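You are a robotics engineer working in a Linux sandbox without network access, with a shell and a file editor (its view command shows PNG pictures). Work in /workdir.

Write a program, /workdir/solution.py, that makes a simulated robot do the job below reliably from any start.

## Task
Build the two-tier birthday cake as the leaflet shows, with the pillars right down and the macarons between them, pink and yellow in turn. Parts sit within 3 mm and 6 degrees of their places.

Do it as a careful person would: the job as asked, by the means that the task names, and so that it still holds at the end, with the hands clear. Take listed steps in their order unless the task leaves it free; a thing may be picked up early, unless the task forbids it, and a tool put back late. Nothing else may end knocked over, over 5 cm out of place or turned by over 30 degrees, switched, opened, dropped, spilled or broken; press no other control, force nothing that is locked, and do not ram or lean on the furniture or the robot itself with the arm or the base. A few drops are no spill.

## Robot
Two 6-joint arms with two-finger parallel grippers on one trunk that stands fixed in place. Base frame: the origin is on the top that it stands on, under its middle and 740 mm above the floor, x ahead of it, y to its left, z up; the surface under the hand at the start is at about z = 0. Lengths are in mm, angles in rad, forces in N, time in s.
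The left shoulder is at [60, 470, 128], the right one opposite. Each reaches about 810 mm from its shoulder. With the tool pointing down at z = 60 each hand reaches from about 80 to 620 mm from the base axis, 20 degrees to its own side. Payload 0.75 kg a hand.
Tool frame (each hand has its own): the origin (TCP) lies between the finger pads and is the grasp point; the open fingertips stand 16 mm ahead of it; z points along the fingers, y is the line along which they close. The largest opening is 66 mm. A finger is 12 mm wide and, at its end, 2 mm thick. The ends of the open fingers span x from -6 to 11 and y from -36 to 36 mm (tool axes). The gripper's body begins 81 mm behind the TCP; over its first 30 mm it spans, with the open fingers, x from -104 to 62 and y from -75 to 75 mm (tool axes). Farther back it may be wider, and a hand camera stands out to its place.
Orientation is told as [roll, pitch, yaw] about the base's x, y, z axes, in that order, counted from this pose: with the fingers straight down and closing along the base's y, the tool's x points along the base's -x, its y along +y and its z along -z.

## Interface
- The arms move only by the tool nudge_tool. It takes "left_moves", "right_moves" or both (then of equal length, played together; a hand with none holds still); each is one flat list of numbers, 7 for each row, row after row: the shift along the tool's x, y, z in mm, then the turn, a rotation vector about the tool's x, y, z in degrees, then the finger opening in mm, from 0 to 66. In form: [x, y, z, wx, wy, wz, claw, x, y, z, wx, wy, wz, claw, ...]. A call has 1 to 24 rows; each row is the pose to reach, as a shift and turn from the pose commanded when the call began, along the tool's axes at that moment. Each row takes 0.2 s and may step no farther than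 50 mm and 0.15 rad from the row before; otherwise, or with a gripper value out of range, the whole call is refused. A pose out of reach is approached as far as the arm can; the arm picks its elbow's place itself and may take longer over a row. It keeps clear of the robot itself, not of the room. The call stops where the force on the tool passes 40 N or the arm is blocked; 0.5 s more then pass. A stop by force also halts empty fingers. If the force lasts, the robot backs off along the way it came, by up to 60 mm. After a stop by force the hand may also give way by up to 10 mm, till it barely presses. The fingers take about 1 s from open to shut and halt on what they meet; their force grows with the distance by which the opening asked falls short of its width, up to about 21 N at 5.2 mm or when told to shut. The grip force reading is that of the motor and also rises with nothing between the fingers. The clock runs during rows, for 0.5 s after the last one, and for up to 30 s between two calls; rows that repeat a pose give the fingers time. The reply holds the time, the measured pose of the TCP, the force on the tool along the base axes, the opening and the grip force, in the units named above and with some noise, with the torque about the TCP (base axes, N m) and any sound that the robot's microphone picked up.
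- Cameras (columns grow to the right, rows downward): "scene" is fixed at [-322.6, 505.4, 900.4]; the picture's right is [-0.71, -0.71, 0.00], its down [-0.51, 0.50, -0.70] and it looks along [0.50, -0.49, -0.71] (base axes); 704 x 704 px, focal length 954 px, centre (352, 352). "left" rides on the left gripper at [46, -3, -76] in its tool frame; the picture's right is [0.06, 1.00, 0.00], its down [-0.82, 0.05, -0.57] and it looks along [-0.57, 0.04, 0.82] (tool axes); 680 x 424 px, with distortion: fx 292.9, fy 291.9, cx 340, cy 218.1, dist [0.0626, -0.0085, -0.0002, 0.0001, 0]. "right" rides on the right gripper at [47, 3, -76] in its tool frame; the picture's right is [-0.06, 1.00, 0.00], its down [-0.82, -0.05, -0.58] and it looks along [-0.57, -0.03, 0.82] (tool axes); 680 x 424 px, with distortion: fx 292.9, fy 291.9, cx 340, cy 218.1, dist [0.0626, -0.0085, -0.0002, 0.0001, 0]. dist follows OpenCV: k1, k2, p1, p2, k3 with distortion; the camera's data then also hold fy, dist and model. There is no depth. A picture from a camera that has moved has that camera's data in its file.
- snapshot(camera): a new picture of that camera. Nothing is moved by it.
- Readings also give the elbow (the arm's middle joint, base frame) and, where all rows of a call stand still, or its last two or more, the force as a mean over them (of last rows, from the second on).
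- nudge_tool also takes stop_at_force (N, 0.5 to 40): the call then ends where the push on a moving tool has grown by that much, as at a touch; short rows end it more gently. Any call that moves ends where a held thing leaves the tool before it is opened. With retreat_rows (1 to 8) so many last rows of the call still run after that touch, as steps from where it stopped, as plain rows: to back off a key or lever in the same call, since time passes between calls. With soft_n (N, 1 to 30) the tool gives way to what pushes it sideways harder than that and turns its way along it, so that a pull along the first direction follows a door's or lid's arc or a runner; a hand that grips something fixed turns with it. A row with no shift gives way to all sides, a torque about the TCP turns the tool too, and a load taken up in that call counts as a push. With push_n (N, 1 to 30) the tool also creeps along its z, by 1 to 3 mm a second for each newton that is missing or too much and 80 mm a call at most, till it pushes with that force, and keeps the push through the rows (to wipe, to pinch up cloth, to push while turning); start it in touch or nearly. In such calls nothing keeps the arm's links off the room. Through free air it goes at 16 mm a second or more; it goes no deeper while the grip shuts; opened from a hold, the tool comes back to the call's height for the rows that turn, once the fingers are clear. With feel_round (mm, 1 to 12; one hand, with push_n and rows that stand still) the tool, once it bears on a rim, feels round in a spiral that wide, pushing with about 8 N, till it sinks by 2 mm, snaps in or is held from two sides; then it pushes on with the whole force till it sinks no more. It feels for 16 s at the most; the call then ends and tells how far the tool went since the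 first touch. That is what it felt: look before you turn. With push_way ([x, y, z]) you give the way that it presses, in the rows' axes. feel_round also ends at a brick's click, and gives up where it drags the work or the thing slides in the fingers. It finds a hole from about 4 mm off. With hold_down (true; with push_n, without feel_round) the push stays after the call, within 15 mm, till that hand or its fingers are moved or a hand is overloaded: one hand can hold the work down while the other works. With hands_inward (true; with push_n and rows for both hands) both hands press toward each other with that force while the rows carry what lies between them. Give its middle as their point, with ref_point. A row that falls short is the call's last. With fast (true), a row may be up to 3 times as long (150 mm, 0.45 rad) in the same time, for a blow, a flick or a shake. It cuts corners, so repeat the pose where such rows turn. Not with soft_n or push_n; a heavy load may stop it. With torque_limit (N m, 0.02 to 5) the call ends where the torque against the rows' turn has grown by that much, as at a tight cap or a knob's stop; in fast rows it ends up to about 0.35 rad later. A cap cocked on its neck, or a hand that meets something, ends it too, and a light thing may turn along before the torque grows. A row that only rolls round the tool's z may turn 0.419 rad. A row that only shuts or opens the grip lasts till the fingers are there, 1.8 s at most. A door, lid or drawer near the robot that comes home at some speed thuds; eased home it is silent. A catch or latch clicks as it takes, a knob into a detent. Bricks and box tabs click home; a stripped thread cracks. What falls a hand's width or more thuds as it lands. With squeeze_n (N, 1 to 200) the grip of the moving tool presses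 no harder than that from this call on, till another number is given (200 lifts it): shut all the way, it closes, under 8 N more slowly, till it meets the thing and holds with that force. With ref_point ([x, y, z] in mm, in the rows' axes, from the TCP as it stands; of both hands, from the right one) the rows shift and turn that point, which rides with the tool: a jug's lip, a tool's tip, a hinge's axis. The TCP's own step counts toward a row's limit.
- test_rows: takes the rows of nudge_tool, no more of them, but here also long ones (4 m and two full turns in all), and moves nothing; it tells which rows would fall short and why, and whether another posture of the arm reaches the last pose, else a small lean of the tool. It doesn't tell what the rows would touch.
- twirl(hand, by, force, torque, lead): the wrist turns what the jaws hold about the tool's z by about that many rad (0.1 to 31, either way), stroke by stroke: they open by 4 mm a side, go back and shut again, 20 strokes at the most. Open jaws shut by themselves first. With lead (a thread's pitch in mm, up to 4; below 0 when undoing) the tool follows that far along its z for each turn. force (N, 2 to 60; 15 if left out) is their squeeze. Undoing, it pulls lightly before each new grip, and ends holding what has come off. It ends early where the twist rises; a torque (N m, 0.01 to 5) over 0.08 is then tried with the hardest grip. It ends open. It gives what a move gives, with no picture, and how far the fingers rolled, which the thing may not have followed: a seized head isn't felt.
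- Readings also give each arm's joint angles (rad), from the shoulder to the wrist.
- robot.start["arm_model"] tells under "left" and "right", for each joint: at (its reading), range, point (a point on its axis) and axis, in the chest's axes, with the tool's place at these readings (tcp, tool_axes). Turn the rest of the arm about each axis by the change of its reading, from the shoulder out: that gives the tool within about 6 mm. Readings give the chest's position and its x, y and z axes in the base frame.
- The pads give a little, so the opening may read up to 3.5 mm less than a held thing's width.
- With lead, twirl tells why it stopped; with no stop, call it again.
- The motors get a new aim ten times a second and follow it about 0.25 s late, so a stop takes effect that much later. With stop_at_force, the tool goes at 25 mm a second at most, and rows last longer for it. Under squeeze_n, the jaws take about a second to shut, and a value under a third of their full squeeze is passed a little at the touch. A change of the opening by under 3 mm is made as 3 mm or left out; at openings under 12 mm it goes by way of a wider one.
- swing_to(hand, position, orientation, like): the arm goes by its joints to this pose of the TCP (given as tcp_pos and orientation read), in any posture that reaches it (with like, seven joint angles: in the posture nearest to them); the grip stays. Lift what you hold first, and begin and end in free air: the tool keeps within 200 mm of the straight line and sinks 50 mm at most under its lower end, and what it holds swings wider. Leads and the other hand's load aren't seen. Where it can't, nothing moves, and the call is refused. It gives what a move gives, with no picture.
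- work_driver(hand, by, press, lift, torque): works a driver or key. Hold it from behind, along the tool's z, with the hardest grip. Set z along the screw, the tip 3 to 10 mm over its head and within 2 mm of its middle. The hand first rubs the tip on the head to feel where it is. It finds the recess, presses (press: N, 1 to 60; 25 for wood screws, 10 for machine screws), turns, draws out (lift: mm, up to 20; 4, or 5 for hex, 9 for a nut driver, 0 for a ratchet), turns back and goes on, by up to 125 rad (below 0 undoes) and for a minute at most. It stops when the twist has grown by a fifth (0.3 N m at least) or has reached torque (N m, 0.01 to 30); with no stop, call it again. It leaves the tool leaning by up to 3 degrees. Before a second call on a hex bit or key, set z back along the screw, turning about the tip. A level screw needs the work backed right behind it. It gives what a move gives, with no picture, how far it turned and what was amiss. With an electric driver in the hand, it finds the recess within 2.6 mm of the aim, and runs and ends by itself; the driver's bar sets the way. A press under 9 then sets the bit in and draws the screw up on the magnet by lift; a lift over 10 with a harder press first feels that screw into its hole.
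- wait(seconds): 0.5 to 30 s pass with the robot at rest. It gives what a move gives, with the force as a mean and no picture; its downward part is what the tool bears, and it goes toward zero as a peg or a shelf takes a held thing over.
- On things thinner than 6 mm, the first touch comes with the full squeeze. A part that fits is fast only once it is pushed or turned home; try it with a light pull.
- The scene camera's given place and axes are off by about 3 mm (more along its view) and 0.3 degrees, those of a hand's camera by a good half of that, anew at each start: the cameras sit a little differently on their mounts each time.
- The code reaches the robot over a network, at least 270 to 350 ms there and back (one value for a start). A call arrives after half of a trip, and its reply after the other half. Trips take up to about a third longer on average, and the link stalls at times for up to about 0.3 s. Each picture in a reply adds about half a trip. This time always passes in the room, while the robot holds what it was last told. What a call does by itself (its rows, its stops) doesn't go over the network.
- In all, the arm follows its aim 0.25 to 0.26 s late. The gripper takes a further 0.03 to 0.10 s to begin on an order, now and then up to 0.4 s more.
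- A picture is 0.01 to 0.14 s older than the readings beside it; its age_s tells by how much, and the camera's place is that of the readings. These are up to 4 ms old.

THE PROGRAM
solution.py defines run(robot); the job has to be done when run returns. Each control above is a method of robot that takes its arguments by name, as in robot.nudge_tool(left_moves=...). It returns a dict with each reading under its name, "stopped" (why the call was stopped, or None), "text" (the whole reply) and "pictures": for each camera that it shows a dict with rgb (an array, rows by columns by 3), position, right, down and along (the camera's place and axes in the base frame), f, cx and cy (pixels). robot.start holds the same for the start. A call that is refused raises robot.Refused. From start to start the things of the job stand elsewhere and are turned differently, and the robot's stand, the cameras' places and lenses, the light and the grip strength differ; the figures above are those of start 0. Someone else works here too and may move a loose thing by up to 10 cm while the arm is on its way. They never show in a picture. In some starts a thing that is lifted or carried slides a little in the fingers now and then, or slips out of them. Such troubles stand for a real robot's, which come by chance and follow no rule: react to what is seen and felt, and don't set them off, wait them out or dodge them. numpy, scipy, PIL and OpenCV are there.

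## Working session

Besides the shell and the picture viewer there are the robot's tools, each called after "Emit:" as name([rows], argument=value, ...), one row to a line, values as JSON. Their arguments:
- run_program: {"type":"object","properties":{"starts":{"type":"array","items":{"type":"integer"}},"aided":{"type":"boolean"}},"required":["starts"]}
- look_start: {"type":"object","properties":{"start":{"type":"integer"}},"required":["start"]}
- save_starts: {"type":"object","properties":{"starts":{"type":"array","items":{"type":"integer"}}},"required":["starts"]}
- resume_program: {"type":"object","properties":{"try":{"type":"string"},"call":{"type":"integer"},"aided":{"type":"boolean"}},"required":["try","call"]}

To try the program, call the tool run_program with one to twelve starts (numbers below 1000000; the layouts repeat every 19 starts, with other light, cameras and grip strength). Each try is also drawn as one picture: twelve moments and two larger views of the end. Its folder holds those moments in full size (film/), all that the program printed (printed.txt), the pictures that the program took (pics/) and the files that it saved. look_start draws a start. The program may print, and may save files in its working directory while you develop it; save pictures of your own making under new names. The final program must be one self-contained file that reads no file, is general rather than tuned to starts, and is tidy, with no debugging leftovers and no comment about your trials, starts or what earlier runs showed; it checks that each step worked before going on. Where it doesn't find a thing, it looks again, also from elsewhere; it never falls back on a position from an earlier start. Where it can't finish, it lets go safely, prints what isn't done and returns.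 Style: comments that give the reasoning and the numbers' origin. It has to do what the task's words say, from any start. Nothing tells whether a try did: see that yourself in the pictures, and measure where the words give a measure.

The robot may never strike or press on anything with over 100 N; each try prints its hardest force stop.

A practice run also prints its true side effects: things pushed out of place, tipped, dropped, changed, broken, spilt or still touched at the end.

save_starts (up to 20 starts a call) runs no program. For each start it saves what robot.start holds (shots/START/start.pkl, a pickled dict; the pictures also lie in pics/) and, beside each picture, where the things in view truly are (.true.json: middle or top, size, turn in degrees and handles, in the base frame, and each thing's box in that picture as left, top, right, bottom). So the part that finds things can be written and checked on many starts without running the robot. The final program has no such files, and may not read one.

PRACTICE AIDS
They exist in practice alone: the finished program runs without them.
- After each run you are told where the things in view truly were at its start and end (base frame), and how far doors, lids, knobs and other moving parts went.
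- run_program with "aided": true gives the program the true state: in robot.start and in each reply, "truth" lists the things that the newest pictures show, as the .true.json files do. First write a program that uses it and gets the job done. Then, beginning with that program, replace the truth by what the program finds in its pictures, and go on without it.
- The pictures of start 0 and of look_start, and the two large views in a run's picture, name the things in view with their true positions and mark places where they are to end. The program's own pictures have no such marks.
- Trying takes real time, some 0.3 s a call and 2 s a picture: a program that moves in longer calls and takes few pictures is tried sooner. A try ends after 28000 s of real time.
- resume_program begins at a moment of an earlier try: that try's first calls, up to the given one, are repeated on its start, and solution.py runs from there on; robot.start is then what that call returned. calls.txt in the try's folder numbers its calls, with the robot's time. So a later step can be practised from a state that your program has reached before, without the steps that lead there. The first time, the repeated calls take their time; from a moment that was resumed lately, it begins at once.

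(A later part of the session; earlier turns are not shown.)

```bash
cd /workdir; ls runs | sed -n '/^05[0-9]/p;/^06[0-3]/p' | tr '\n' ' '; echo; cat dev/e32.py | sed -n 20,60p; for d in runs/05[6-9]* runs/06[0-3]*; do grep -l 'squeeze_n=200); hold' $d/solution.py >/dev/null && { echo "## $d"; head -c 2500 $d/dbg.txt | grep -v '~~' | cut -c1-330 | head -14; }; done 2>/dev/null | head -90
```

```text
050_start95 051_start100 052_start95 053_start96 054_start95 055_start95 056_start95 057_start95 058_start95 059_start100 059_start83 059_start84 059_start85 059_start86 059_start87 059_start88 059_start89 059_start90 059_start91 059_start95 059_start96 060_start95 061_start95 062_start100 062_start83 062_start84 062_start85 062_start86 062_start87 062_start88 062_start89 062_start90 062_start91 062_start95 062_start96 063_start100 063_start84 063_start88 063_start91 063_start95 063_start96 
        tool=taking(tier,g0); S.move(arm,tool,step=8.0); dbg('around',S.settle(arm,tool,PAD,sideways=1.2,upright=1.5,tries=6),R.near(tier))
        S.lift=lift=lifting(tier.frame()@grip)
        variant(S,R,arm,tier,lift,squeeze)
        S.look(S.left); S.look(arm)
    except Exception: dbg(traceback.format_exc()); print(traceback.format_exc()[-500:])

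def cycles(S,R,arm,tier,lift,modes):
    take=S.take; trace=[]
    def logged(reply):
        out=take(reply); trace.append('%.1f/%.1f%s'%(arm.read_gap,arm.squeeze,'!'*bool(reply['stopped']))); return out
    S.take=logged
    def centre(): return np.array(R.truth['small white cake'][0]['centre'])*[1,1,0]
    def hold():
        local=inverse(arm.tool)@tier.frame(); arm.held,arm.hold=tier,(local,AS_GRIPPED)
    c0=centre(); lift0=lift
    for mode in modes:
        op,at,lims=mode[:3]; dz=mode[3] if len(mode)>3 else 0
        lift=[shifted(t,centre()-c0+UP*dz) for t in lift0]
        S.move(arm,lift[0],step=6.0); miss=S.settle(arm,lift[0],PAD,sideways=1.2,upright=1.5,tries=4); trace.clear()
        fine=[between(a,b,p) for a,b in zip(lift,lift[1:]) for p in (1/2,1)]
        S.grip(arm,op,squeeze_n=200); hold(); k=0
        for k,t in enumerate(fine):
            if k in (0,2): continue
            S.roll(arm,[t])
            if arm.squeeze>=at: break
        trace.append('k%d SW'%k)
        for lim in lims: S.grip(arm,0,squeeze_n=lim)
        trace.append('DN'); S.roll(arm,[t for t in lift[2:-1][::-1] if t[2,3]<arm.tool[2,3]-2] or [lift[2]]); S.grip(arm,0)
        trace.append('UP'); S.roll(arm,lift[3:]); S.grip(arm,0)
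        trace.append('t%d DN'%R.truth['small white cake'][0]['tilt']); S.roll(arm,lift[-2:1:-1])
        dbg('CYC',mode,'dz %.1f'%-miss[2],' '.join(trace))
        arm.held=None; S.grip(arm,21,squeeze_n=200); S.move(arm,*lift[1::-1],step=4.0); S.grip(arm,OPEN_FOR_PLATE)
        t=R.truth['small white cake'][0]
        if t['tilt']>1: dbg('tilted',t['centre'],t['tilt'])
    S.take=take
def variant(S,R,arm,tier,lift,squeeze):
    cycles(S,R,arm,tier,lift,[(12.,4.,(3.,5.5))]*4+[(12.,4.,(5.5,))]*4+[(12.,2.5,(2.,4.,5.5))]*3+[(12.,2.5,(5.5,))]*3)
## runs/056_start95
      fit001 top tier 0.80
around [ 0.3  -1.05  1.31] TRUE [299.0, -274.0, 69.0] tilt 0 yaw -106.0 est-true [-0.5 -0.6  4. ]
MODE a 5.094777400118357
R 318 645.4 z -1.3 pitch -19.8 gap 14.4 gf 1.1 tier [299.0, -274.0, 69.0] 0 [144.0, 144.0, 54.0] 
R 319 646.5 z -1.3 pitch -19.8 gap 14.4 gf 1.2 tier [299.0, -274.0, 69.0] 0 [144.0, 144.0, 54.0] 
R 320 648.0 z -1.2 pitch -19.8 gap 11.3 gf 2.0 tier [298.0, -274.0, 70.0] 1 [144.0, 144.0, 54.0] 
R 321 649.1 z -1.1 pitch -19.8 gap 11.0 gf 1.5 tier [298.0, -274.0, 69.0] 1 [144.0, 144.0, 54.0] 
R 322 650.2 z -1.1 pitch -19.8 gap 11.0 gf 1.7 tier [298.0, -274.0, 69.0] 1 [144.0, 144.0, 54.0] 
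R 323 651.8 z -1.7 pitch -20.0 gap 10.6 gf 0.9 tier [298.0, -273.0, 70.0] 1 [144.0, 144.0, 54.0] stopped in row 1 (right hand): the held thing left the tool; the commanded pose is now the measured one
   STOPPED stopped in row 1 (right hand): the held thing left the tool; the commanded pose is now the measured one 323
R 324 652.9 z -1.6 pitch -19.9 gap 10.8 gf 1.8 tier [299.0, -273.0, 70.0] 1 [144.0, 144.0, 54.0] 
R 325 654.0 z -1.5 pitch -19.9 gap 10.8 gf 2.1 tier [299.0, -273.0, 70.0] 1 [144.0, 144.0, 54.0] 
R 326 655.1 z -1.4 pitch -19.9 gap 11.0 gf 2.6 tier [298.0, -273.0, 70.0] 1 [144.0, 144.0, 54.0] 
R 327 656.7 z -1.4 pitch -19.9 gap 10.3 gf 3.3 tier [298.0, -273.0, 71.0] 2 [144.0, 144.0, 54.0] 
## runs/057_start95
      fit001 top tier 0.80
around [ 0.3  -1.05  1.31] TRUE [299.0, -274.0, 69.0] tilt 0 yaw -106.0 est-true [-0.5 -0.6  4. ]
MODE b 5.094777400118357
R 318 645.3 z -1.3 pitch -19.8 gap 14.4 gf 1.1 tier [299.0, -274.0, 69.0] 0 [144.0, 144.0, 54.0] 
R 319 646.5 z -1.3 pitch -19.8 gap 14.4 gf 1.2 tier [299.0, -274.0, 69.0] 0 [144.0, 144.0, 54.0] 
R 320 648.0 z -1.2 pitch -19.8 gap 11.3 gf 2.0 tier [298.0, -274.0, 70.0] 1 [144.0, 144.0, 54.0] 
R 321 649.1 z -1.1 pitch -19.8 gap 11.0 gf 1.5 tier [298.0, -274.0, 69.0] 1 [144.0, 144.0, 54.0] 
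R 322 650.8 z 1.9 pitch -19.4 gap 11.3 gf 2.4 tier [299.0, -274.0, 70.0] 1 [144.0, 144.0, 54.0] 
  limit 2.7
R 323 651.9 z 2.1 pitch -19.3 gap 11.0 gf 2.2 tier [299.0, -274.0, 70.0] 1 [144.0, 144.0, 54.0] 
  limit 3.1
R 324 653.5 z 2.3 pitch -19.3 gap 11.0 gf 2.6 tier [297.0, -273.0, 71.0] 1 [144.0, 144.0, 54.0] 
  limit 3.6
R 325 654.6 z 2.3 pitch -19.2 gap 10.8 gf 1.5 tier [297.0, -273.0, 71.0] 2 [144.0, 144.0, 54.0] 
## runs/058_start95
      fit001 top tier 0.80
around [-0.71  0.27  1.25] TRUE [299.0, -274.0, 69.0] tilt 0 yaw -106.0 est-true [-0.5 -0.6  4. ]
MODE c11.5 5.094777400118357
R 319 641.9 z -0.6 pitch -20.1 gap 12.0 gf 2.9 tier [299.0, -274.0, 69.0] 0 [144.0, 144.0, 54.0] 
R 320 643.8 z 1.5 pitch -18.9 gap 11.8 gf 1.4 tier [298.0, -273.0, 70.0] 1 [144.0, 144.0, 54.0] 
R 321 645.9 z 6.1 pitch -17.0 gap 11.5 gf 1.3 tier [298.0, -272.0, 72.0] 3 [144.0, 144.0, 54.0] 
R 322 648.0 z 9.3 pitch -14.9 gap 11.5 gf 1.5 tier [298.0, -273.0, 72.0] 5 [144.0, 144.0, 54.0] 
R 323 650.1 z 11.5 pitch -13.1 gap 11.8 gf 1.4 tier [299.0, -273.0, 73.0] 6 [144.0, 144.0, 54.0] 
R 324 652.3 z 15.4 pitch -11.0 gap 12.0 gf 2.6 tier [300.0, -273.0, 75.0] 9 [144.0, 144.0, 54.0] 
R 325 654.4 z 16.9 pitch -9.3 gap 12.0 gf 2.9 tier [300.0, -272.0, 75.0] 9 [144.0, 144.0, 54.0] 
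R 326 656.5 z 21.5 pitch -6.9 gap 13.0 gf 4.9 tier [300.0, -273.0, 77.0] 12 [144.0, 144.0, 54.0] 
R 327 658.5 z 26.4 pitch -5.1 gap 13.2 gf 6.8 tier [301.0, -272.0, 81.0] 13 [144.0, 144.0, 54.0] 
R 328 660.9 z 32.8 pitch -2.8 gap 13.2 gf 7.2 tier [301.0, -272.0, 90.0] 11 [144.0, 144.0, 54.0] 
R 329 663.2 z 40.2 pitch -0.0 gap 13.2 gf 7.4 tier [300.0, -271.0, 101.0] 8 [144.0, 144.0, 54.0] 
## runs/060_start95
      fit001 top tier 0.80
around [ 0.3  -1.05  1.31] TRUE [299.0, -274.0, 69.0] tilt 0 yaw -106.0 est-true [-0.5 -0.6  4. ]
CYC (12.0, 4.0, (3.0, 5.5)) dz -0.7 12.2/1.4 12.2/0.5 12.5/1.2 12.5/1.5 12.7/1.6 13.4/3.6 13.7/7.2 k7 SW 14.2/4.0 14.2/4.2 DN 10.8/4.5 10.8/3.4 UP 12.5/6.8 12.5/7.6 t7 DN 10.3/3.5
CYC (12.0, 4.0, (3.0, 5.5)) dz 0.5 12.7/0.3 9.6/18.1 k1 SW 10.6/1.6 10.1/3.1 DN 10.1/4.8 9.8/4.8 UP 12.0/7.1 12.0/7.4 t6 DN 9.8/5.5
CYC (12.0, 4.0, (3.0, 5.5)) dz 0.4 12.0/0.8 12.0/1.1 12.2/1.8 12.2/1.1 12.5/2.2 13.0/4.0 k6 SW 13.0/3.5 12.5/5.1 DN 10.6/3.9 10.6/3.9 UP 14.9/6.3 14.9/6.4 t17 DN 10.8/4.2
CYC (12.0, 4.0, (3.0, 5.5)) dz -0.5 12.0/0.7 12.0/1.1 12.2/1.5 12.5/2.0 12.5/2.2 13.2/3.8 13.7/5.5 k7 SW 13.7/4.5 13.7/4.8 DN 9.6/7.9 9.6/8.4 UP 14.9/7.4 14.9/6.9 t18 DN 10.6/3.9
CYC (12.0, 4.0, (5.5,)) dz 0.4 12.7/0.5 12.7/0.5 12.7/0.4 12.5/0.4 12.5/0.4 9.4/16.6 k6 SW 10.8/5.0 DN 7.9/9.0 7.9/8.9 UP 8.6/11.3 8.6/10.9 t3 DN 7.7/9.1
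tilted [301.0, -265.0, 71.0] 4
CYC (12.0, 4.0, (5.5,)) dz 0.2 12.0/0.1 11.8/0.5 12.0/0.1 12.0/0.4 12.0/0.6 12.0/1.3 12.7/2.4 13.7/5.0 k8 SW 13.7/5.0 DN 8.4/4.9 8.4/4.5 UP 10.3/6.9 12.5/6.9 12.5/6.6 t16 DN 8.4/3.8
tilted [305.0, -263.0, 71.0] 4
CYC (12.0, 4.0, (5.5,)) dz -0.9 12.0/0.7 11.8/0.0 11.8/0.0 11.8/0.8 12.0/1.0 12.2/1.7 12.7/3.1 13.7/5.3 k8 SW 13.7/5.4 DN 8.4/5.6 8.4/4.9 UP 12.0/6.4 12.0/7.1 t15 DN 8.9/3.2
tilted [309.0, -262.0, 71.0] 4
CYC (12.0, 4.0, (5.5,)) dz 0.1 12.0/0.9 11.8/0.8 12.0/0
```

```bash
cd /workdir; sed -n 1,125p src/40_things.py; sed -n 1,62p src/20_arm.py
```

```text
# ------------------------------------------------------------------------------------------------
# The things. Their sizes are measured on the parts; their places on the leaflet's "from above".
# ------------------------------------------------------------------------------------------------

CAKE_TOP = 70.0
PILLAR_HOLES = np.array([[40.0, 40, CAKE_TOP], [-40, 40, CAKE_TOP], [-40, -40, CAKE_TOP], [40, -40, CAKE_TOP]])
MACARON_RING = 72.0
MACARON_HEIGHT = 21.0
RISER_TOP = 50.0
PLATE_RADIUS, RIM, RIM_TOP, TIER_TOP = 72.0, 3.5, 15.5, 46.0      # the tier's frame is on the plate's underside
STAR_HOLE = np.array([0.0, 0, TIER_TOP])
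CANDLE_HOLES = np.array([STAR_HOLE + 30 * heading(k * np.pi / 2) for k in range(4)])


def drum(radius, low, high):
    return slab(0, 0, low, high, radius)


def slab(half_x, half_y, low, high, rounding=0.0, seat=np.eye(4)):
    """A solid to keep clear of: its pose, and the half sides, rounding and half height of a prism."""
    return seat @ pose([0, 0, (low + high) / 2]), (half_x, half_y, rounding, (high - low) / 2)


def cuboid(half_x, half_y, low, high):
    return np.array(list(itertools.product((-half_x, half_x), (-half_y, half_y), (low, high))), float)


class Shape:
    """What a kind of thing looks like (pieces), what it is sought by (marks) and what room it takes (solids).

    Its whereabouts are a place, how far from that it can be, and within how many degrees it can be turned.
    """

    def __init__(self, name, pieces, solids, **measures):
        self.name, self.pieces, self.solids = name, pieces, solids
        self.marks, self.whereabouts = pieces, ([0, 0, 0], np.inf, 360)
        vars(self).update(measures)


def star_points():
    """The five points of the star, whose middle is 95.3 mm up the stick; they stand 20.7 mm out."""
    corners = ((20.7, 0), (10.5, np.pi / 5), (10.5, -np.pi / 5), (0.1, np.pi))
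    return [("gold", np.array([(radius * np.sin(way + offset), side, 95.3 + radius * np.cos(way + offset))
                               for side in (-3.3, 3.3) for radius, offset in corners]))
            for way in np.arange(5) * 2 * np.pi / 5]


CAKE = Shape("large cake",
             [("blue", turned([(11, 94.8), (64, 95.0), (68.2, 93.3), (CAKE_TOP, 89.0)], 72))]
             + [("sponge", ring(7.5, CAKE_TOP, 24, hole)) for hole in PILLAR_HOLES],
             [drum(96, 0, CAKE_TOP), drum(118, 0, 12)], spin=90)
RISER = Shape("riser", [], [drum(39, 0, RISER_TOP)])

# Of the parts: each is the same again after a turn of `spin` degrees about its z. It goes `spike`
# deep into its seat, and is `width` thick where it is gripped.
TIER = Shape("top tier",
             [("white", turned([(0, PLATE_RADIUS), (RIM_TOP, PLATE_RADIUS)], 48)),
              ("white", turned([(RIM_TOP, 46.6), (42, 46.6), (TIER_TOP, 42.6)], 36)),
              ("floor", ring(PLATE_RADIUS - RIM, RIM_TOP, 48))]
             + [("sponge", ring(4.6, TIER_TOP, 16, hole)) for hole in (*CANDLE_HOLES, STAR_HOLE)]
             + [("gold", turned([(4.2, 5), (5.7, 3)], 16, hole)) for hole in PILLAR_HOLES],
             [drum(46.6, 0, TIER_TOP), drum(PLATE_RADIUS, -8, RIM_TOP)],
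             spin=90, spike=8.0, width=RIM_TOP, long=TIER_TOP)
TIER.marks = TIER.pieces[1:2] + TIER.pieces[3:]       # the plate's floor is as grey as the work top
SHELLS = [(MACARON_HEIGHT / 2 + side * height, radius) for side in (-1, 1) for height, radius in ((5.2, 17.8), (8.8, 15.6), (10.5, 11))]
MACARONS = {colour: Shape(colour + " macaron", [(colour, turned(SHELLS, 24))],
                          [drum(18, 0, MACARON_HEIGHT)], spin=15, spike=0.0, width=35.6, long=MACARON_HEIGHT)
            for colour in ("pink", "yellow")}

# A rod's frame is at its tip, z along it; it may be gripped at the heights `holds`. Lying down, its
# axis is at the heights `lying` at both ends.
PILLAR = Shape("pillar",
               [("white", turned([(58, 7.9), (107, 7.9), (110, 5.3)], 20)),
                ("white", turned([(0, 3.4), (6, 6.15), (58, 6.15)], 20))],
               [drum(8, 58, 110), drum(6.1, 0, 58)],
               spin=15, spike=58.0, width=16.0, long=110.0, holds=(78.0, 92.0), lying=(8.0, 8.0))
CANDLE = Shape("candle",
               [("red", turned([(32, 4.6), (70.3, 4.6), (75.3, 1.2)], 16)), ("white", turned([(22, 7.1), (32, 7.1)], 16)),
                ("white", turned([(-0.6, 1), (5, 2.9), (22, 2.9)], 12))],
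               [drum(4.5, 31, 81), drum(7, 22, 32), drum(2.8, 0, 22)],
               spin=15, spike=22.0, width=9.0, long=81.0, holds=(45.0, 56.0, 67.0), lying=(8.8, 3.9))
STAR = Shape("star",
             [("gold", turned([(0, 1), (5, 2.8), (22, 2.8)], 12)), ("gold", turned([(22, 7), (33, 7)], 16)),
              ("gold", turned([(33, 3.4), (85, 3.4)], 12))] + star_points(),
             [slab(20, 4, 96, 106), slab(13, 4, 78, 116), drum(3.4, 33, 85), drum(7, 22, 33), drum(2.8, 0, 22)],
             spin=180, spike=22.0, width=7.0, long=116.0, holds=(46.0, 55.0, 64.0, 98.0), lying=(8.0, 3.8))
RODS = (PILLAR, CANDLE, STAR)

# The rods stand 4 mm above the work top, in the `slots` along their block.
PILLAR_BLOCK = Shape("pillar block", [("wood", cuboid(90, 25, 0, 36))], [slab(90, 25, 0, 36)],
                     spin=180, rod=PILLAR, slots=(-67.5, -22.5, 22.5, 67.5))
CANDLE_BLOCK = Shape("candle block", [("wood", cuboid(100, 25, 0, 26))], [slab(100, 25, 0, 26)],
                     spin=180, rod=CANDLE, slots=(-80.0, -40.0, 40.0, 80.0))
BLOCKS = (CANDLE_BLOCK, PILLAR_BLOCK)
ROD_FOOT = 4.0

# The leaflet's frame is at the middle of its lower edge, x into it. It faces the robot and leans back.
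LEAFLET_FACE = pose((0, 0, 0), turn([0, np.radians(25), 0]))
LEAFLET = Shape("leaflet", [("white", apply(LEAFLET_FACE, cuboid(0.5, 210, 0, 297)))],
                [slab(50, 210, -50, 297, seat=LEAFLET_FACE @ pose([50, 0, 0]))],
                marks=[("white", cuboid(12, 210, 0, 8) + [12, 0, 0])], whereabouts=([520, 0, 0], 300, 75), spin=360)

# What is fixed: the robot's feet, its trunk, which leans back from its foot, and the kitchen's left
# wall, which may stand as near as just behind the left foot, where a folded arm's elbow would go.
FIXTURES = Shape("fixtures", [], [slab(0, 0, 0, 85, 105, pose([60, side * 470, 0])) for side in (-1, 1)]
                 + [drum(55, 0, 50), slab(0, 0, 0, 800, 24, pose((0, 0, 0), turn([0, -0.2, 0]))),
                    slab(900, 100, 0, 1000, seat=pose([0, 700, 0]))])

# A finger's sections: z, from and to in x, and from and to in y counted from half the opening.
FINGER = np.array([[16.6, -1.15, 8.55, -0.3, 1.7], [-19.4, -15.9, 15.8, 4.0, 17.2]])
FINGER_ROOT = np.array([[-19.4, -15.9, 15.8, 4.0, 17.2], [-40, -24.5, 24.5, 6.5, 29], [-68, -24.5, 28, 8, 30]])
FINGER_ROOM = np.array([[16.6, -2, 9, 0, 2], [0, -8.5, 15, 0, 9.5], [-20, -16, 25, 1, 17.5], [-40, -24, 34, 3, 27],
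                        [-80, -22, 26, 5, 28]])
PAD = np.array([3.6, 0.0, 9.0])      # the middle of the fingers' solid ends, where they hold best

# The rest of a hand as balls (x, y, z, radius): its rail, its two cameras and its body.
HAND_BALLS = np.array([(x, y, -90, 18) for x in (-7, 10) for y in np.linspace(-60, 60, 8)]
                      + [(50, 0, -84, 15), (-80, -12, -116, 36), (-80, 12, -116, 36), (-45, 0, -140, 26)]
                      + [(0, 0, z, 36) for z in (-130, -165, -200)], float)


def finger_corners(sections, opening, side):
    return np.array([(x, side * (opening / 2 + y), section[0])
                     for section in sections for x in section[1:3] for y in section[3:5]])

# ------------------------------------------------------------------------------------------------
# The arms
# ------------------------------------------------------------------------------------------------

JOINTS = [0, 1, 3, 4, 5, 6]       # of the seven angles in a reading, the third is no joint
WIDE_OPEN = 66.0
ASTRAY = 40.0                     # mm from where it should have come to; friction makes half of that at full reach
# The elbow is straight at 0.2 rad and the wrist at 0; the last of the reach is kept for sag and corrections.
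LEAST_ELBOW, LEAST_WRIST = 0.5, 0.18
FOLDED_ELBOW = 2.0                # only from here on can the hand come near to its own arm

# A joint comes to rest short of its command by its friction, and beyond it by its sag (rad, the
# sag per unit of Arm.load). These are starting values; each arm learns the rest as it moves.
FRICTION = np.array([5.0, 12.0, 8.0, 3.0, 3.0, 5.0]) * 1e-3
SAG = np.array([0.0, 2.8, 3.3, 15.0, 5.0, 0.0]) * 1e-3
# A joint is left alone where its move would shift the fingers by under about a quarter of a mm.
DEAD_BAND = np.array([0.5, 0.6, 0.8, 1.5, 1.5, 4.0]) * 1e-3

# How far an arm truly is from its readings: six joint offsets (rad, largest at the wrist), the
# give of shoulder, elbow and wrist under their load, the stand of its foot in x and y (mm), and the
# seat of the camera (the given "good half" of 3 mm and 0.3 degrees). The usual values are this
# robot's, as its cameras see it.
USUAL_CALIBRATION = np.r_[np.zeros(7), -0.0013, 0.005, np.zeros(3), -1.0, np.zeros(4)]
CALIBRATION_SPREAD = np.r_[np.radians([0.9, 0.7, 0.8, 2.0, 2.0, 3.0]), 0.001, 0.002, 0.008, 9.0, 3.5,
                           1.5, 1.5, 2.0, np.radians([0.2, 0.2, 0.2])]


class Arm:
    """Kinematics of one arm, what it truly does, and what it was last told."""

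    def __init__(self, side, start):
        model = start["arm_model"][side]
        chest = pose(start["chest position"], squared_up(np.transpose(start["chest axes"])))
        self.side = side
        self.points = apply(chest, np.array(model["point"])[JOINTS])
        self.axes = np.array([unit(chest[:3, :3] @ model["axis"][j]) for j in JOINTS])
        self.zero = np.array(model["at"])[JOINTS]
        self.limits = np.array(model["range"])[JOINTS]
        self.home = chest @ pose(model["tcp"], squared_up(np.transpose(model["tool_axes"])))
        self.shoulder = self.points[1]
        self.wrist = apply(inverse(self.home), self.points[4])
        self.calibration = Unknown(USUAL_CALIBRATION, CALIBRATION_SPREAD)
        self.bias = np.zeros(6)                 # what the last picture showed beyond the calibration
        self.opening = WIDE_OPEN
        self.held = None
        self.hold = None                        # the held part's pose in the tool's frame, and its spread
        self.gain = 1.0                         # what makes the work top grey in its camera
        self.way = np.zeros(6)                  # the way that each joint last moved
        self.learned = np.zeros((2, 6))         # what the friction model misses, down and up
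        self.shunned = []                       # the tool's poses at the setbacks of the present step
        self.read(start)
        self.command = self.angles.copy()
        self.mounts = []
        self.note_mount(start["pictures"][side])

    def read(self, reply):
        side = self.side
        axes = Rotation.from_euler("xyz", reply[side + "_orientation"]).as_matrix() @ FINGERS_DOWN
        self.read_pose = pose(reply[side + "_tcp_pos"], axes)
        # The tool's pose has more digits than the joint angles, so these are taken from it.
        self.angles = self.solve(self.read_pose, np.array(reply[side + "_joint angles"])[JOINTS], self.chain)
        self.squeeze = reply[side + "_gripper_force"]
```

```bash
cd /workdir
grep -n 'RIM_IN_HAND\|OPEN_FOR_PLATE\|LOOSE_ON_PLATE\|SHORT_OF_CAKE\|OFF_THE_PLATE\|keeps_level\|LEVEL_GAP\|CARRYING_SQ\|LIFTING_SQ\|self\.lift\|\.roll(' src/*.py | cut -c1-170; cat dev/dry.py | head -40; cat src/50_moves.py | sed -n 1,180p
```

```text
src/20_arm.py:114:    def keeps_level(self):
src/30_vision.py:68:            border = np.linspace(part[:, 0], np.roll(part[:, 0], -1, axis=0), 8, axis=1).reshape(-1, 2)
src/30_vision.py:232:        sides = np.roll(flat, -1, axis=0) - flat + 1e-6
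src/30_vision.py:252:                edges = np.roll(border, -1, axis=0) - border
src/50_moves.py:128:        if legs is None or arm.keeps_level:
src/50_moves.py:142:        if np.abs(arm.angles - self.rest_posture(arm)).max() > 0.1 and not arm.keeps_level:
src/55_grips.py:9:RIM_IN_HAND = np.array([PAD[0], 0, -2.4])      # 19 mm deep: the upper finger ends 4.6 mm from the cake
src/55_grips.py:10:OPEN_FOR_PLATE, LOOSE_ON_PLATE = 27.0, 18.0
src/55_grips.py:11:SHORT_OF_CAKE, OFF_THE_PLATE = 5.5, 26.0       # how far back the open fingers are clear of the cake, and of the plate
src/55_grips.py:49:        grips.append(pose(UP * RIM_TOP / 2 - ahead * (PLATE_RADIUS - RIM / 2) - axes @ RIM_IN_HAND, axes))
src/55_grips.py:60:    rim, ahead, tools = apply(level, RIM_IN_HAND), level[:3, 2], []
src/55_grips.py:63:        tools.append(pose(rim + UP * rise + ahead * 4.0 - axes @ RIM_IN_HAND, axes))
src/55_grips.py:175:                     end, backed(end, OFF_THE_PLATE)]
src/55_grips.py:176:            score = ease(arm, room, [(tool, OPEN_FOR_PLATE) for tool in tools]) - 4 * abs(grip[1, 2])
src/70_skills.py:12:FULL_SQUEEZE, MACARON_SQUEEZE, LIFTING_SQUEEZE, CARRYING_SQUEEZE = 200.0, 4.0, 4.9, 5.6
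src/70_skills.py:18:# A drooping plate pries the fingers apart: they read LEVEL_GAP if it is level, and its rim is 20 mm deep in them.
src/70_skills.py:19:LEVEL_GAP, DROOP_PER_MM = 10.3, 1 / 20
src/70_skills.py:34:    return DROOP_PER_MM * max(arm.read_gap - LEVEL_GAP, 0) * arm.keeps_level
src/70_skills.py:136:        self.move(arm, backed(arm.tool, OFF_THE_PLATE if thing.shape is TIER else STAND_OFF), step=12.0)
src/70_skills.py:205:        arm.opening = OPEN_FOR_PLATE
src/70_skills.py:208:        self.close_in(arm, tier, inverse(tier.frame()) @ backed(lift[0], SHORT_OF_CAKE), (66, 27), eyes)
src/70_skills.py:209:        self.lift = lifting(tier.frame() @ grip)
src/70_skills.py:210:        self.lift_tier(arm)
src/70_skills.py:221:        self.grip(arm, LOOSE_ON_PLATE, squeeze_n=FULL_SQUEEZE)
src/70_skills.py:222:        self.move(arm, self.lift[0], step=2.0)
src/70_skills.py:223:        self.move(arm, *self.lift[1:4], step=3.0)
src/70_skills.py:224:        self.shut_on(arm, self.tier, LIFTING_SQUEEZE)
src/70_skills.py:228:        self.roll(arm, (4, 3, 2, 1, 2, 3, 4, 5))
src/70_skills.py:230:        self.grip(arm, 0, squeeze_n=float(np.clip(arm.squeeze - 0.7, LIFTING_SQUEEZE, CARRYING_SQUEEZE)))
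src/70_skills.py:236:                if self.move(arm, self.lift[stage], step=2.0):
src/70_skills.py:260:        stand, lift = shifted(self.riser.frame(), UP * RISER_TOP), self.lift
src/70_skills.py:263:        self.roll(arm, (5, 4, 3, 2))
src/70_skills.py:267:        self.grip(arm, LOOSE_ON_PLATE)
src/70_skills.py:268:        self.move(arm, *lift[1::-1], backed(lift[0], SHORT_OF_CAKE), step=3.0)
src/70_skills.py:269:        self.grip(arm, OPEN_FOR_PLATE)
src/70_skills.py:276:        if arm.keeps_level:
"""kinematic dry run with perfect perception"""
exec(open('/workdir/dev/o.py').read())
VERB=os.environ.get('V')
NOTES=[]
def dbg(*a):
    s=' '.join(str(x) for x in a)
    if VERB: print(s)
    if any(k in s for k in ('NO HELPER','SETBACK','STOPOVER','no travel','LOW')): NOTES.append(CUR[0]+s.strip()[:60])
    if s.startswith('=== STEP'): CUR[0]='%s:'%a[1]
    if s.startswith('PICK'): PICKS.append(a[1][:2]+a[2][0].upper()+(a[3] if a[1] in('star','candle') else a[3].split('/')[1].strip('s')) if a[0]=='PICK' else 'tier'+a[1][0].upper())
CUR=['']; PICKS=[]
def keep(S): return ''
def record(*a): return ''
def agreement(*a): return 0.9
best_agreement=agreement
class Fake:
    n=0; t=0; last={'left_contact_force':0,'right_contact_force':0}
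    class Refused(Exception): pass
    def __init__(s,start): s.start=start
    def wait(s,**k): return None
    def near(s,t): return ''
def truth_of(n):
    T={}
    for c in ('scene','left','right'):
        J=json.load(open(f'/workdir/shots/{n}/pics/000_{c}.true.json')); J=J if isinstance(J,list) else J['things']
        for t in J:
            if not any(length(np.array(u['centre'])-t['centre'])<3 for u in T.get(t['name'],[])): T.setdefault(t['name'],[]).append(t)
    for m in STARTS:
        if m%19==n and any(len(T.get(k,[]))<c for k,c in (('gold star topper',1),('cake leaflet',1),('pink macaron',2),('yellow macaron',2))):
            for k,v in getsv(m)['truth'].items():
                if len(v)>len(T.get(k,[])): T[k]=v
    T['n']=n
    return T
LEAF={1:(542,-3),3:(507,-55),0:(461,-138),2:(571,-26),4:(532,8),5:(451,-53),6:(535,27),9:(542,150),10:(550,-40),11:(502,-91),14:(387,34),15:(519,0),17:(569,32),18:(408,103)}
class Dry(Builder):
    worst=99; rows=0; elbow=0
    def take(s,r): return r
    def check_seats(s,*a): pass
    def anchor(s,arm): arm.way=np.zeros(6); arm.command=arm.angles+arm.lead(arm.angles,arm.way)
    def follow(s,arm,legs,**o):
# ------------------------------------------------------------------------------------------------
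# Getting about and looking, among the things that are known
# ------------------------------------------------------------------------------------------------

TRAVEL_GAP = 22.0         # fast moves cut corners by up to a centimetre
SIGHT_PIXEL = (340, 125)  # a spot of a hand's picture that the open fingers leave a wide field around


class Trouble(Exception):
    """A step did not work out; the message says how."""


def aimed(arm, target, distance, yaw, lean, pixel=SIGHT_PIXEL):
    """The tool's pose from which its camera has the target at this distance and pixel."""
    axes = tool_axes(yaw, lean)
    ray = unit([(pixel[0] - 340) / 292, (pixel[1] - 218) / 292, 1])
    return pose(target - axes @ apply(arm.camera, ray * distance), axes)


def backed(tool, way):
    return tool @ pose([0, 0, -way])


def lifts(arm, angles):
    """A posture, and ever higher ones: straight up from it, or raised by the shoulder."""
    higher = [posture for rise in (60, 140, 260) for posture in (
        arm.solve(shifted(arm.truly(angles)[0], UP * rise), angles), angles - np.eye(6)[1] * rise / 450)]
    return [angles] + [posture for posture in higher if arm.at_ease(posture, 0.0)]


def coarse(balls):
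    """Fewer and larger balls that still hold a hand's fingers."""
    fine = balls[:, 3] < 2
    return np.vstack([balls[fine][::7] + [0, 0, 0, 5], balls[~fine]])


def behind(eye, targets, balls):
    """Which targets are hidden by balls, these being taken a little larger to close the gaps between them."""
    ways = targets - eye
    parts = np.clip((balls[:, :3] - eye) @ ways.T / np.sum(ways ** 2, axis=1), 0, 1)
    return (np.linalg.norm(eye + parts[..., None] * ways - balls[:, None, :3], axis=2) < balls[:, 3:] + 2.5).any(axis=0)


class Scene(Body):
    """The arms among the things."""

    def __init__(self, robot):
        super().__init__(robot)
        self.things = [Thing(FIXTURES, np.eye(4))]

    def room(self, without=(), balls=None):
        """What stands about; what a hand holds counts as part of that arm."""
        return Room([thing for thing in self.things if thing not in without and thing.holder not in self.arms], balls)

    def balls(self, arm, angles=None):
        load = moved(arm.held.local, thing_balls(arm.held.shape)) if arm.held else None
        return arm_balls(arm, arm.angles if angles is None else angles, max(arm.gap, arm.opening), load)

    def gap(self, arm, angles, room):
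        """An arm's clearance in a posture; 8 mm from itself are as good as the full gap from the room."""
        return min(room.gap(self.balls(arm, angles)), arm.own_gap(angles) + TRAVEL_GAP - 8)

    def rest_posture(self, arm):
        """High on the arm's own side, out of the other's way."""
        side = np.sign(arm.shoulder[1])
        return arm.posture(pose([265, side * 385, 290], tool_axes(-side * 0.4, 0.15)))

    def way_out(self, arm, angles, room):
        """Postures along up to three straight lines that lead from a tight spot into the open.

        They go up or back along the fingers, and sideways only where that gains nothing.
        """
        way, gap = [angles], self.gap(arm, angles, room)
        least = min(gap, 6) - 1.5
        aside = [(unit(heading(k * np.pi / 4) + UP * slope), 0.6) for slope in (0.6, 0) for k in range(8)]
        for _ in range(3):
            tool, found = arm.truly(way[-1])[0], (0.3, (way, gap))
            for direction, worth in [(UP, 1), (unit(UP - tool[:3, 2]), 1), (-tool[:3, 2], 1)] + aside:
                longer, free = way, gap
                for distance in range(12, 140, 12):
                    if least < free < TRAVEL_GAP + 3 and found[0] < (TRAVEL_GAP + 3 - gap) * worth - distance / 150:
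                        goal = shifted(tool, direction * distance)
                        longer = longer + [arm.solve(goal, longer[-1])]
                        at_ease = span(arm.truly(longer[-1])[0], goal) < 1 and arm.at_ease(longer[-1], 0.0)
                        free = self.gap(arm, longer[-1], room) if at_ease else least
                        gain = min(free, TRAVEL_GAP + 3) - gap
                        found = best([found, (gain * worth - distance / 150, (longer, free))])
            if found[1][0] is way:
                break
            way, gap = found[1]
        return way

    def route(self, arm, goal, room):
        """Legs that lead to the goal clear of the room: slowly out, across, and slowly in.

        The way across is straight in the joints, or rises at its ends.
        """
        leaving, arriving = self.way_out(arm, arm.angles, room), self.way_out(arm, goal, room)[::-1]
        start, end = leaving[-1], arriving[0]
        gaps = [self.gap(arm, angles, room) for angles in (start, end)]
        ups, downs = lifts(arm, start), lifts(arm, end)
        pairs = sorted(itertools.product(range(len(ups)), range(len(downs))), key=sum)
        for detour, (first, last) in itertools.product(([], [self.rest_posture(arm)]), pairs):
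            way = [start, ups[first], *detour, downs[last], end]
            postures = arm.paced(way, 16.0)
            # Near both ends the way cannot be freer than the ends themselves are.
            steps = np.arange(len(postures))
            needs = np.minimum(TRAVEL_GAP - 2.5, np.minimum(0.7 * gaps[0] + steps, 0.7 * gaps[1] + steps[::-1]) - 1)
            if all(self.gap(arm, postures[k], room) >= needs[k] for k in np.argsort(steps % 4, kind="stable")):
                return [leg for leg in ((leaving, 15.0), (way, 40.0), (arriving, 12.0)) if len(leg[0]) > 1]
        return None

    def travel(self, arm, goal, priority=True):
        """Takes an arm to a pose or a posture. With priority it sends the other to rest if that is in the way."""
        arm.bias = np.zeros(6)
        if goal.ndim == 2:
            tool, seed = goal, arm.posture(goal)
            goal = arm.solve(tool, self.rest_posture(arm) if seed is None else seed)
            if span(arm.truly(goal)[0], tool) > 3 or not arm.at_ease(goal, 0.0):
                raise Trouble(f"the {arm.side} arm does not reach there")
        other, there = self.other(arm), self.balls(arm, goal)
        for _ in range(2):
            room = self.room(balls=coarse(self.balls(other)))
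            legs = self.route(arm, goal, room) if room.gap(there) > min(self.room().gap(there) - 1, 12) else None
            if legs is not None or not priority:
                break
            self.rest(other, priority=False)
        if legs is None or arm.keeps_level:
            raise Trouble(f"the {arm.side} arm has no free way")
        if not self.follow(arm, legs):
            raise Trouble(f"the {arm.side} arm was held up on its way")

    def try_travel(self, arm, goal, priority=True):
        try:
            self.travel(arm, goal, priority)
        except Trouble as trouble:
            dbg('   (no travel)', trouble)
            return False
        return True

    def rest(self, arm, priority=True):
        if np.abs(arm.angles - self.rest_posture(arm)).max() > 0.1 and not arm.keeps_level:
            self.travel(arm, self.rest_posture(arm), priority)

    def post(self, arm, targets, liking, distances, busy=()):
        """Takes an arm to where it sees most of the targets, as well liked by `liking(line of sight)` as can be.

        `busy` is the postures that the other arm will take meanwhile; the first is the one for the
        pictures. Returns whether there was such a place.
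        """
        targets, other = np.atleast_2d(targets), self.other(arm)
        taken = [arm_balls(other, angles, max(other.gap, other.opening)) for angles in (*busy, other.angles)]
        room, middle, choices = self.room(balls=coarse(np.vstack(taken)) if busy else None), targets.mean(axis=0), []
        for distance, yaw, lean in itertools.product(distances, np.radians(range(-180, 180, 15)), np.arange(7) * 0.2):
            tool = aimed(arm, middle, distance, yaw, lean)
            angles, eye = arm.posture(tool), apply(tool, arm.camera[:3, 3])
            seen = 0 if angles is None else np.mean(room.in_sight(eye, targets) & ~behind(eye, targets, taken[0]))
            if seen > 0.3:
                effort = 0.15 * np.abs(angles - arm.angles).max() + 0.004 * distance + 0.2 * abs(angles[3])
                choices.append((effort - 3 * min(seen, 0.8) - liking(unit(middle - eye)), angles))
        posts = (angles for _, angles in sorted(choices, key=lambda choice: choice[0])
                 if self.gap(arm, angles, room) > TRAVEL_GAP + 6)
        return any(self.try_travel(arm, angles, not busy) for angles in itertools.islice(posts, 0, 12, 3))

    def match(self, views, things, reaches, also=()):
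        """Fits things to views, leaving out what is hidden, and the holes that have a rod in them."""
        for thing in things:
            rods = [other.local[:2, 3] for other in self.things if other.holder is thing and other.local[2, 3] < 30]
            thing.pieces = [(kind, corners) for kind, corners in thing.shape.pieces
                            if kind != "sponge" or all(length(corners.mean(axis=0)[:2] - rod) > 6 for rod in rods)]
        return fit(views, things, reaches, also, Room(list(dict.fromkeys(self.things + things))))

    def measure(self, views, things, reaches=(12, 7, 4, 2)):
        """Fits things to views from where the arms are. These keep what the views tell about them."""
        tally = self.match(views, things, reaches)
        for view in views:
            view.arm.bias = view.error.value.copy()
        return tally
```

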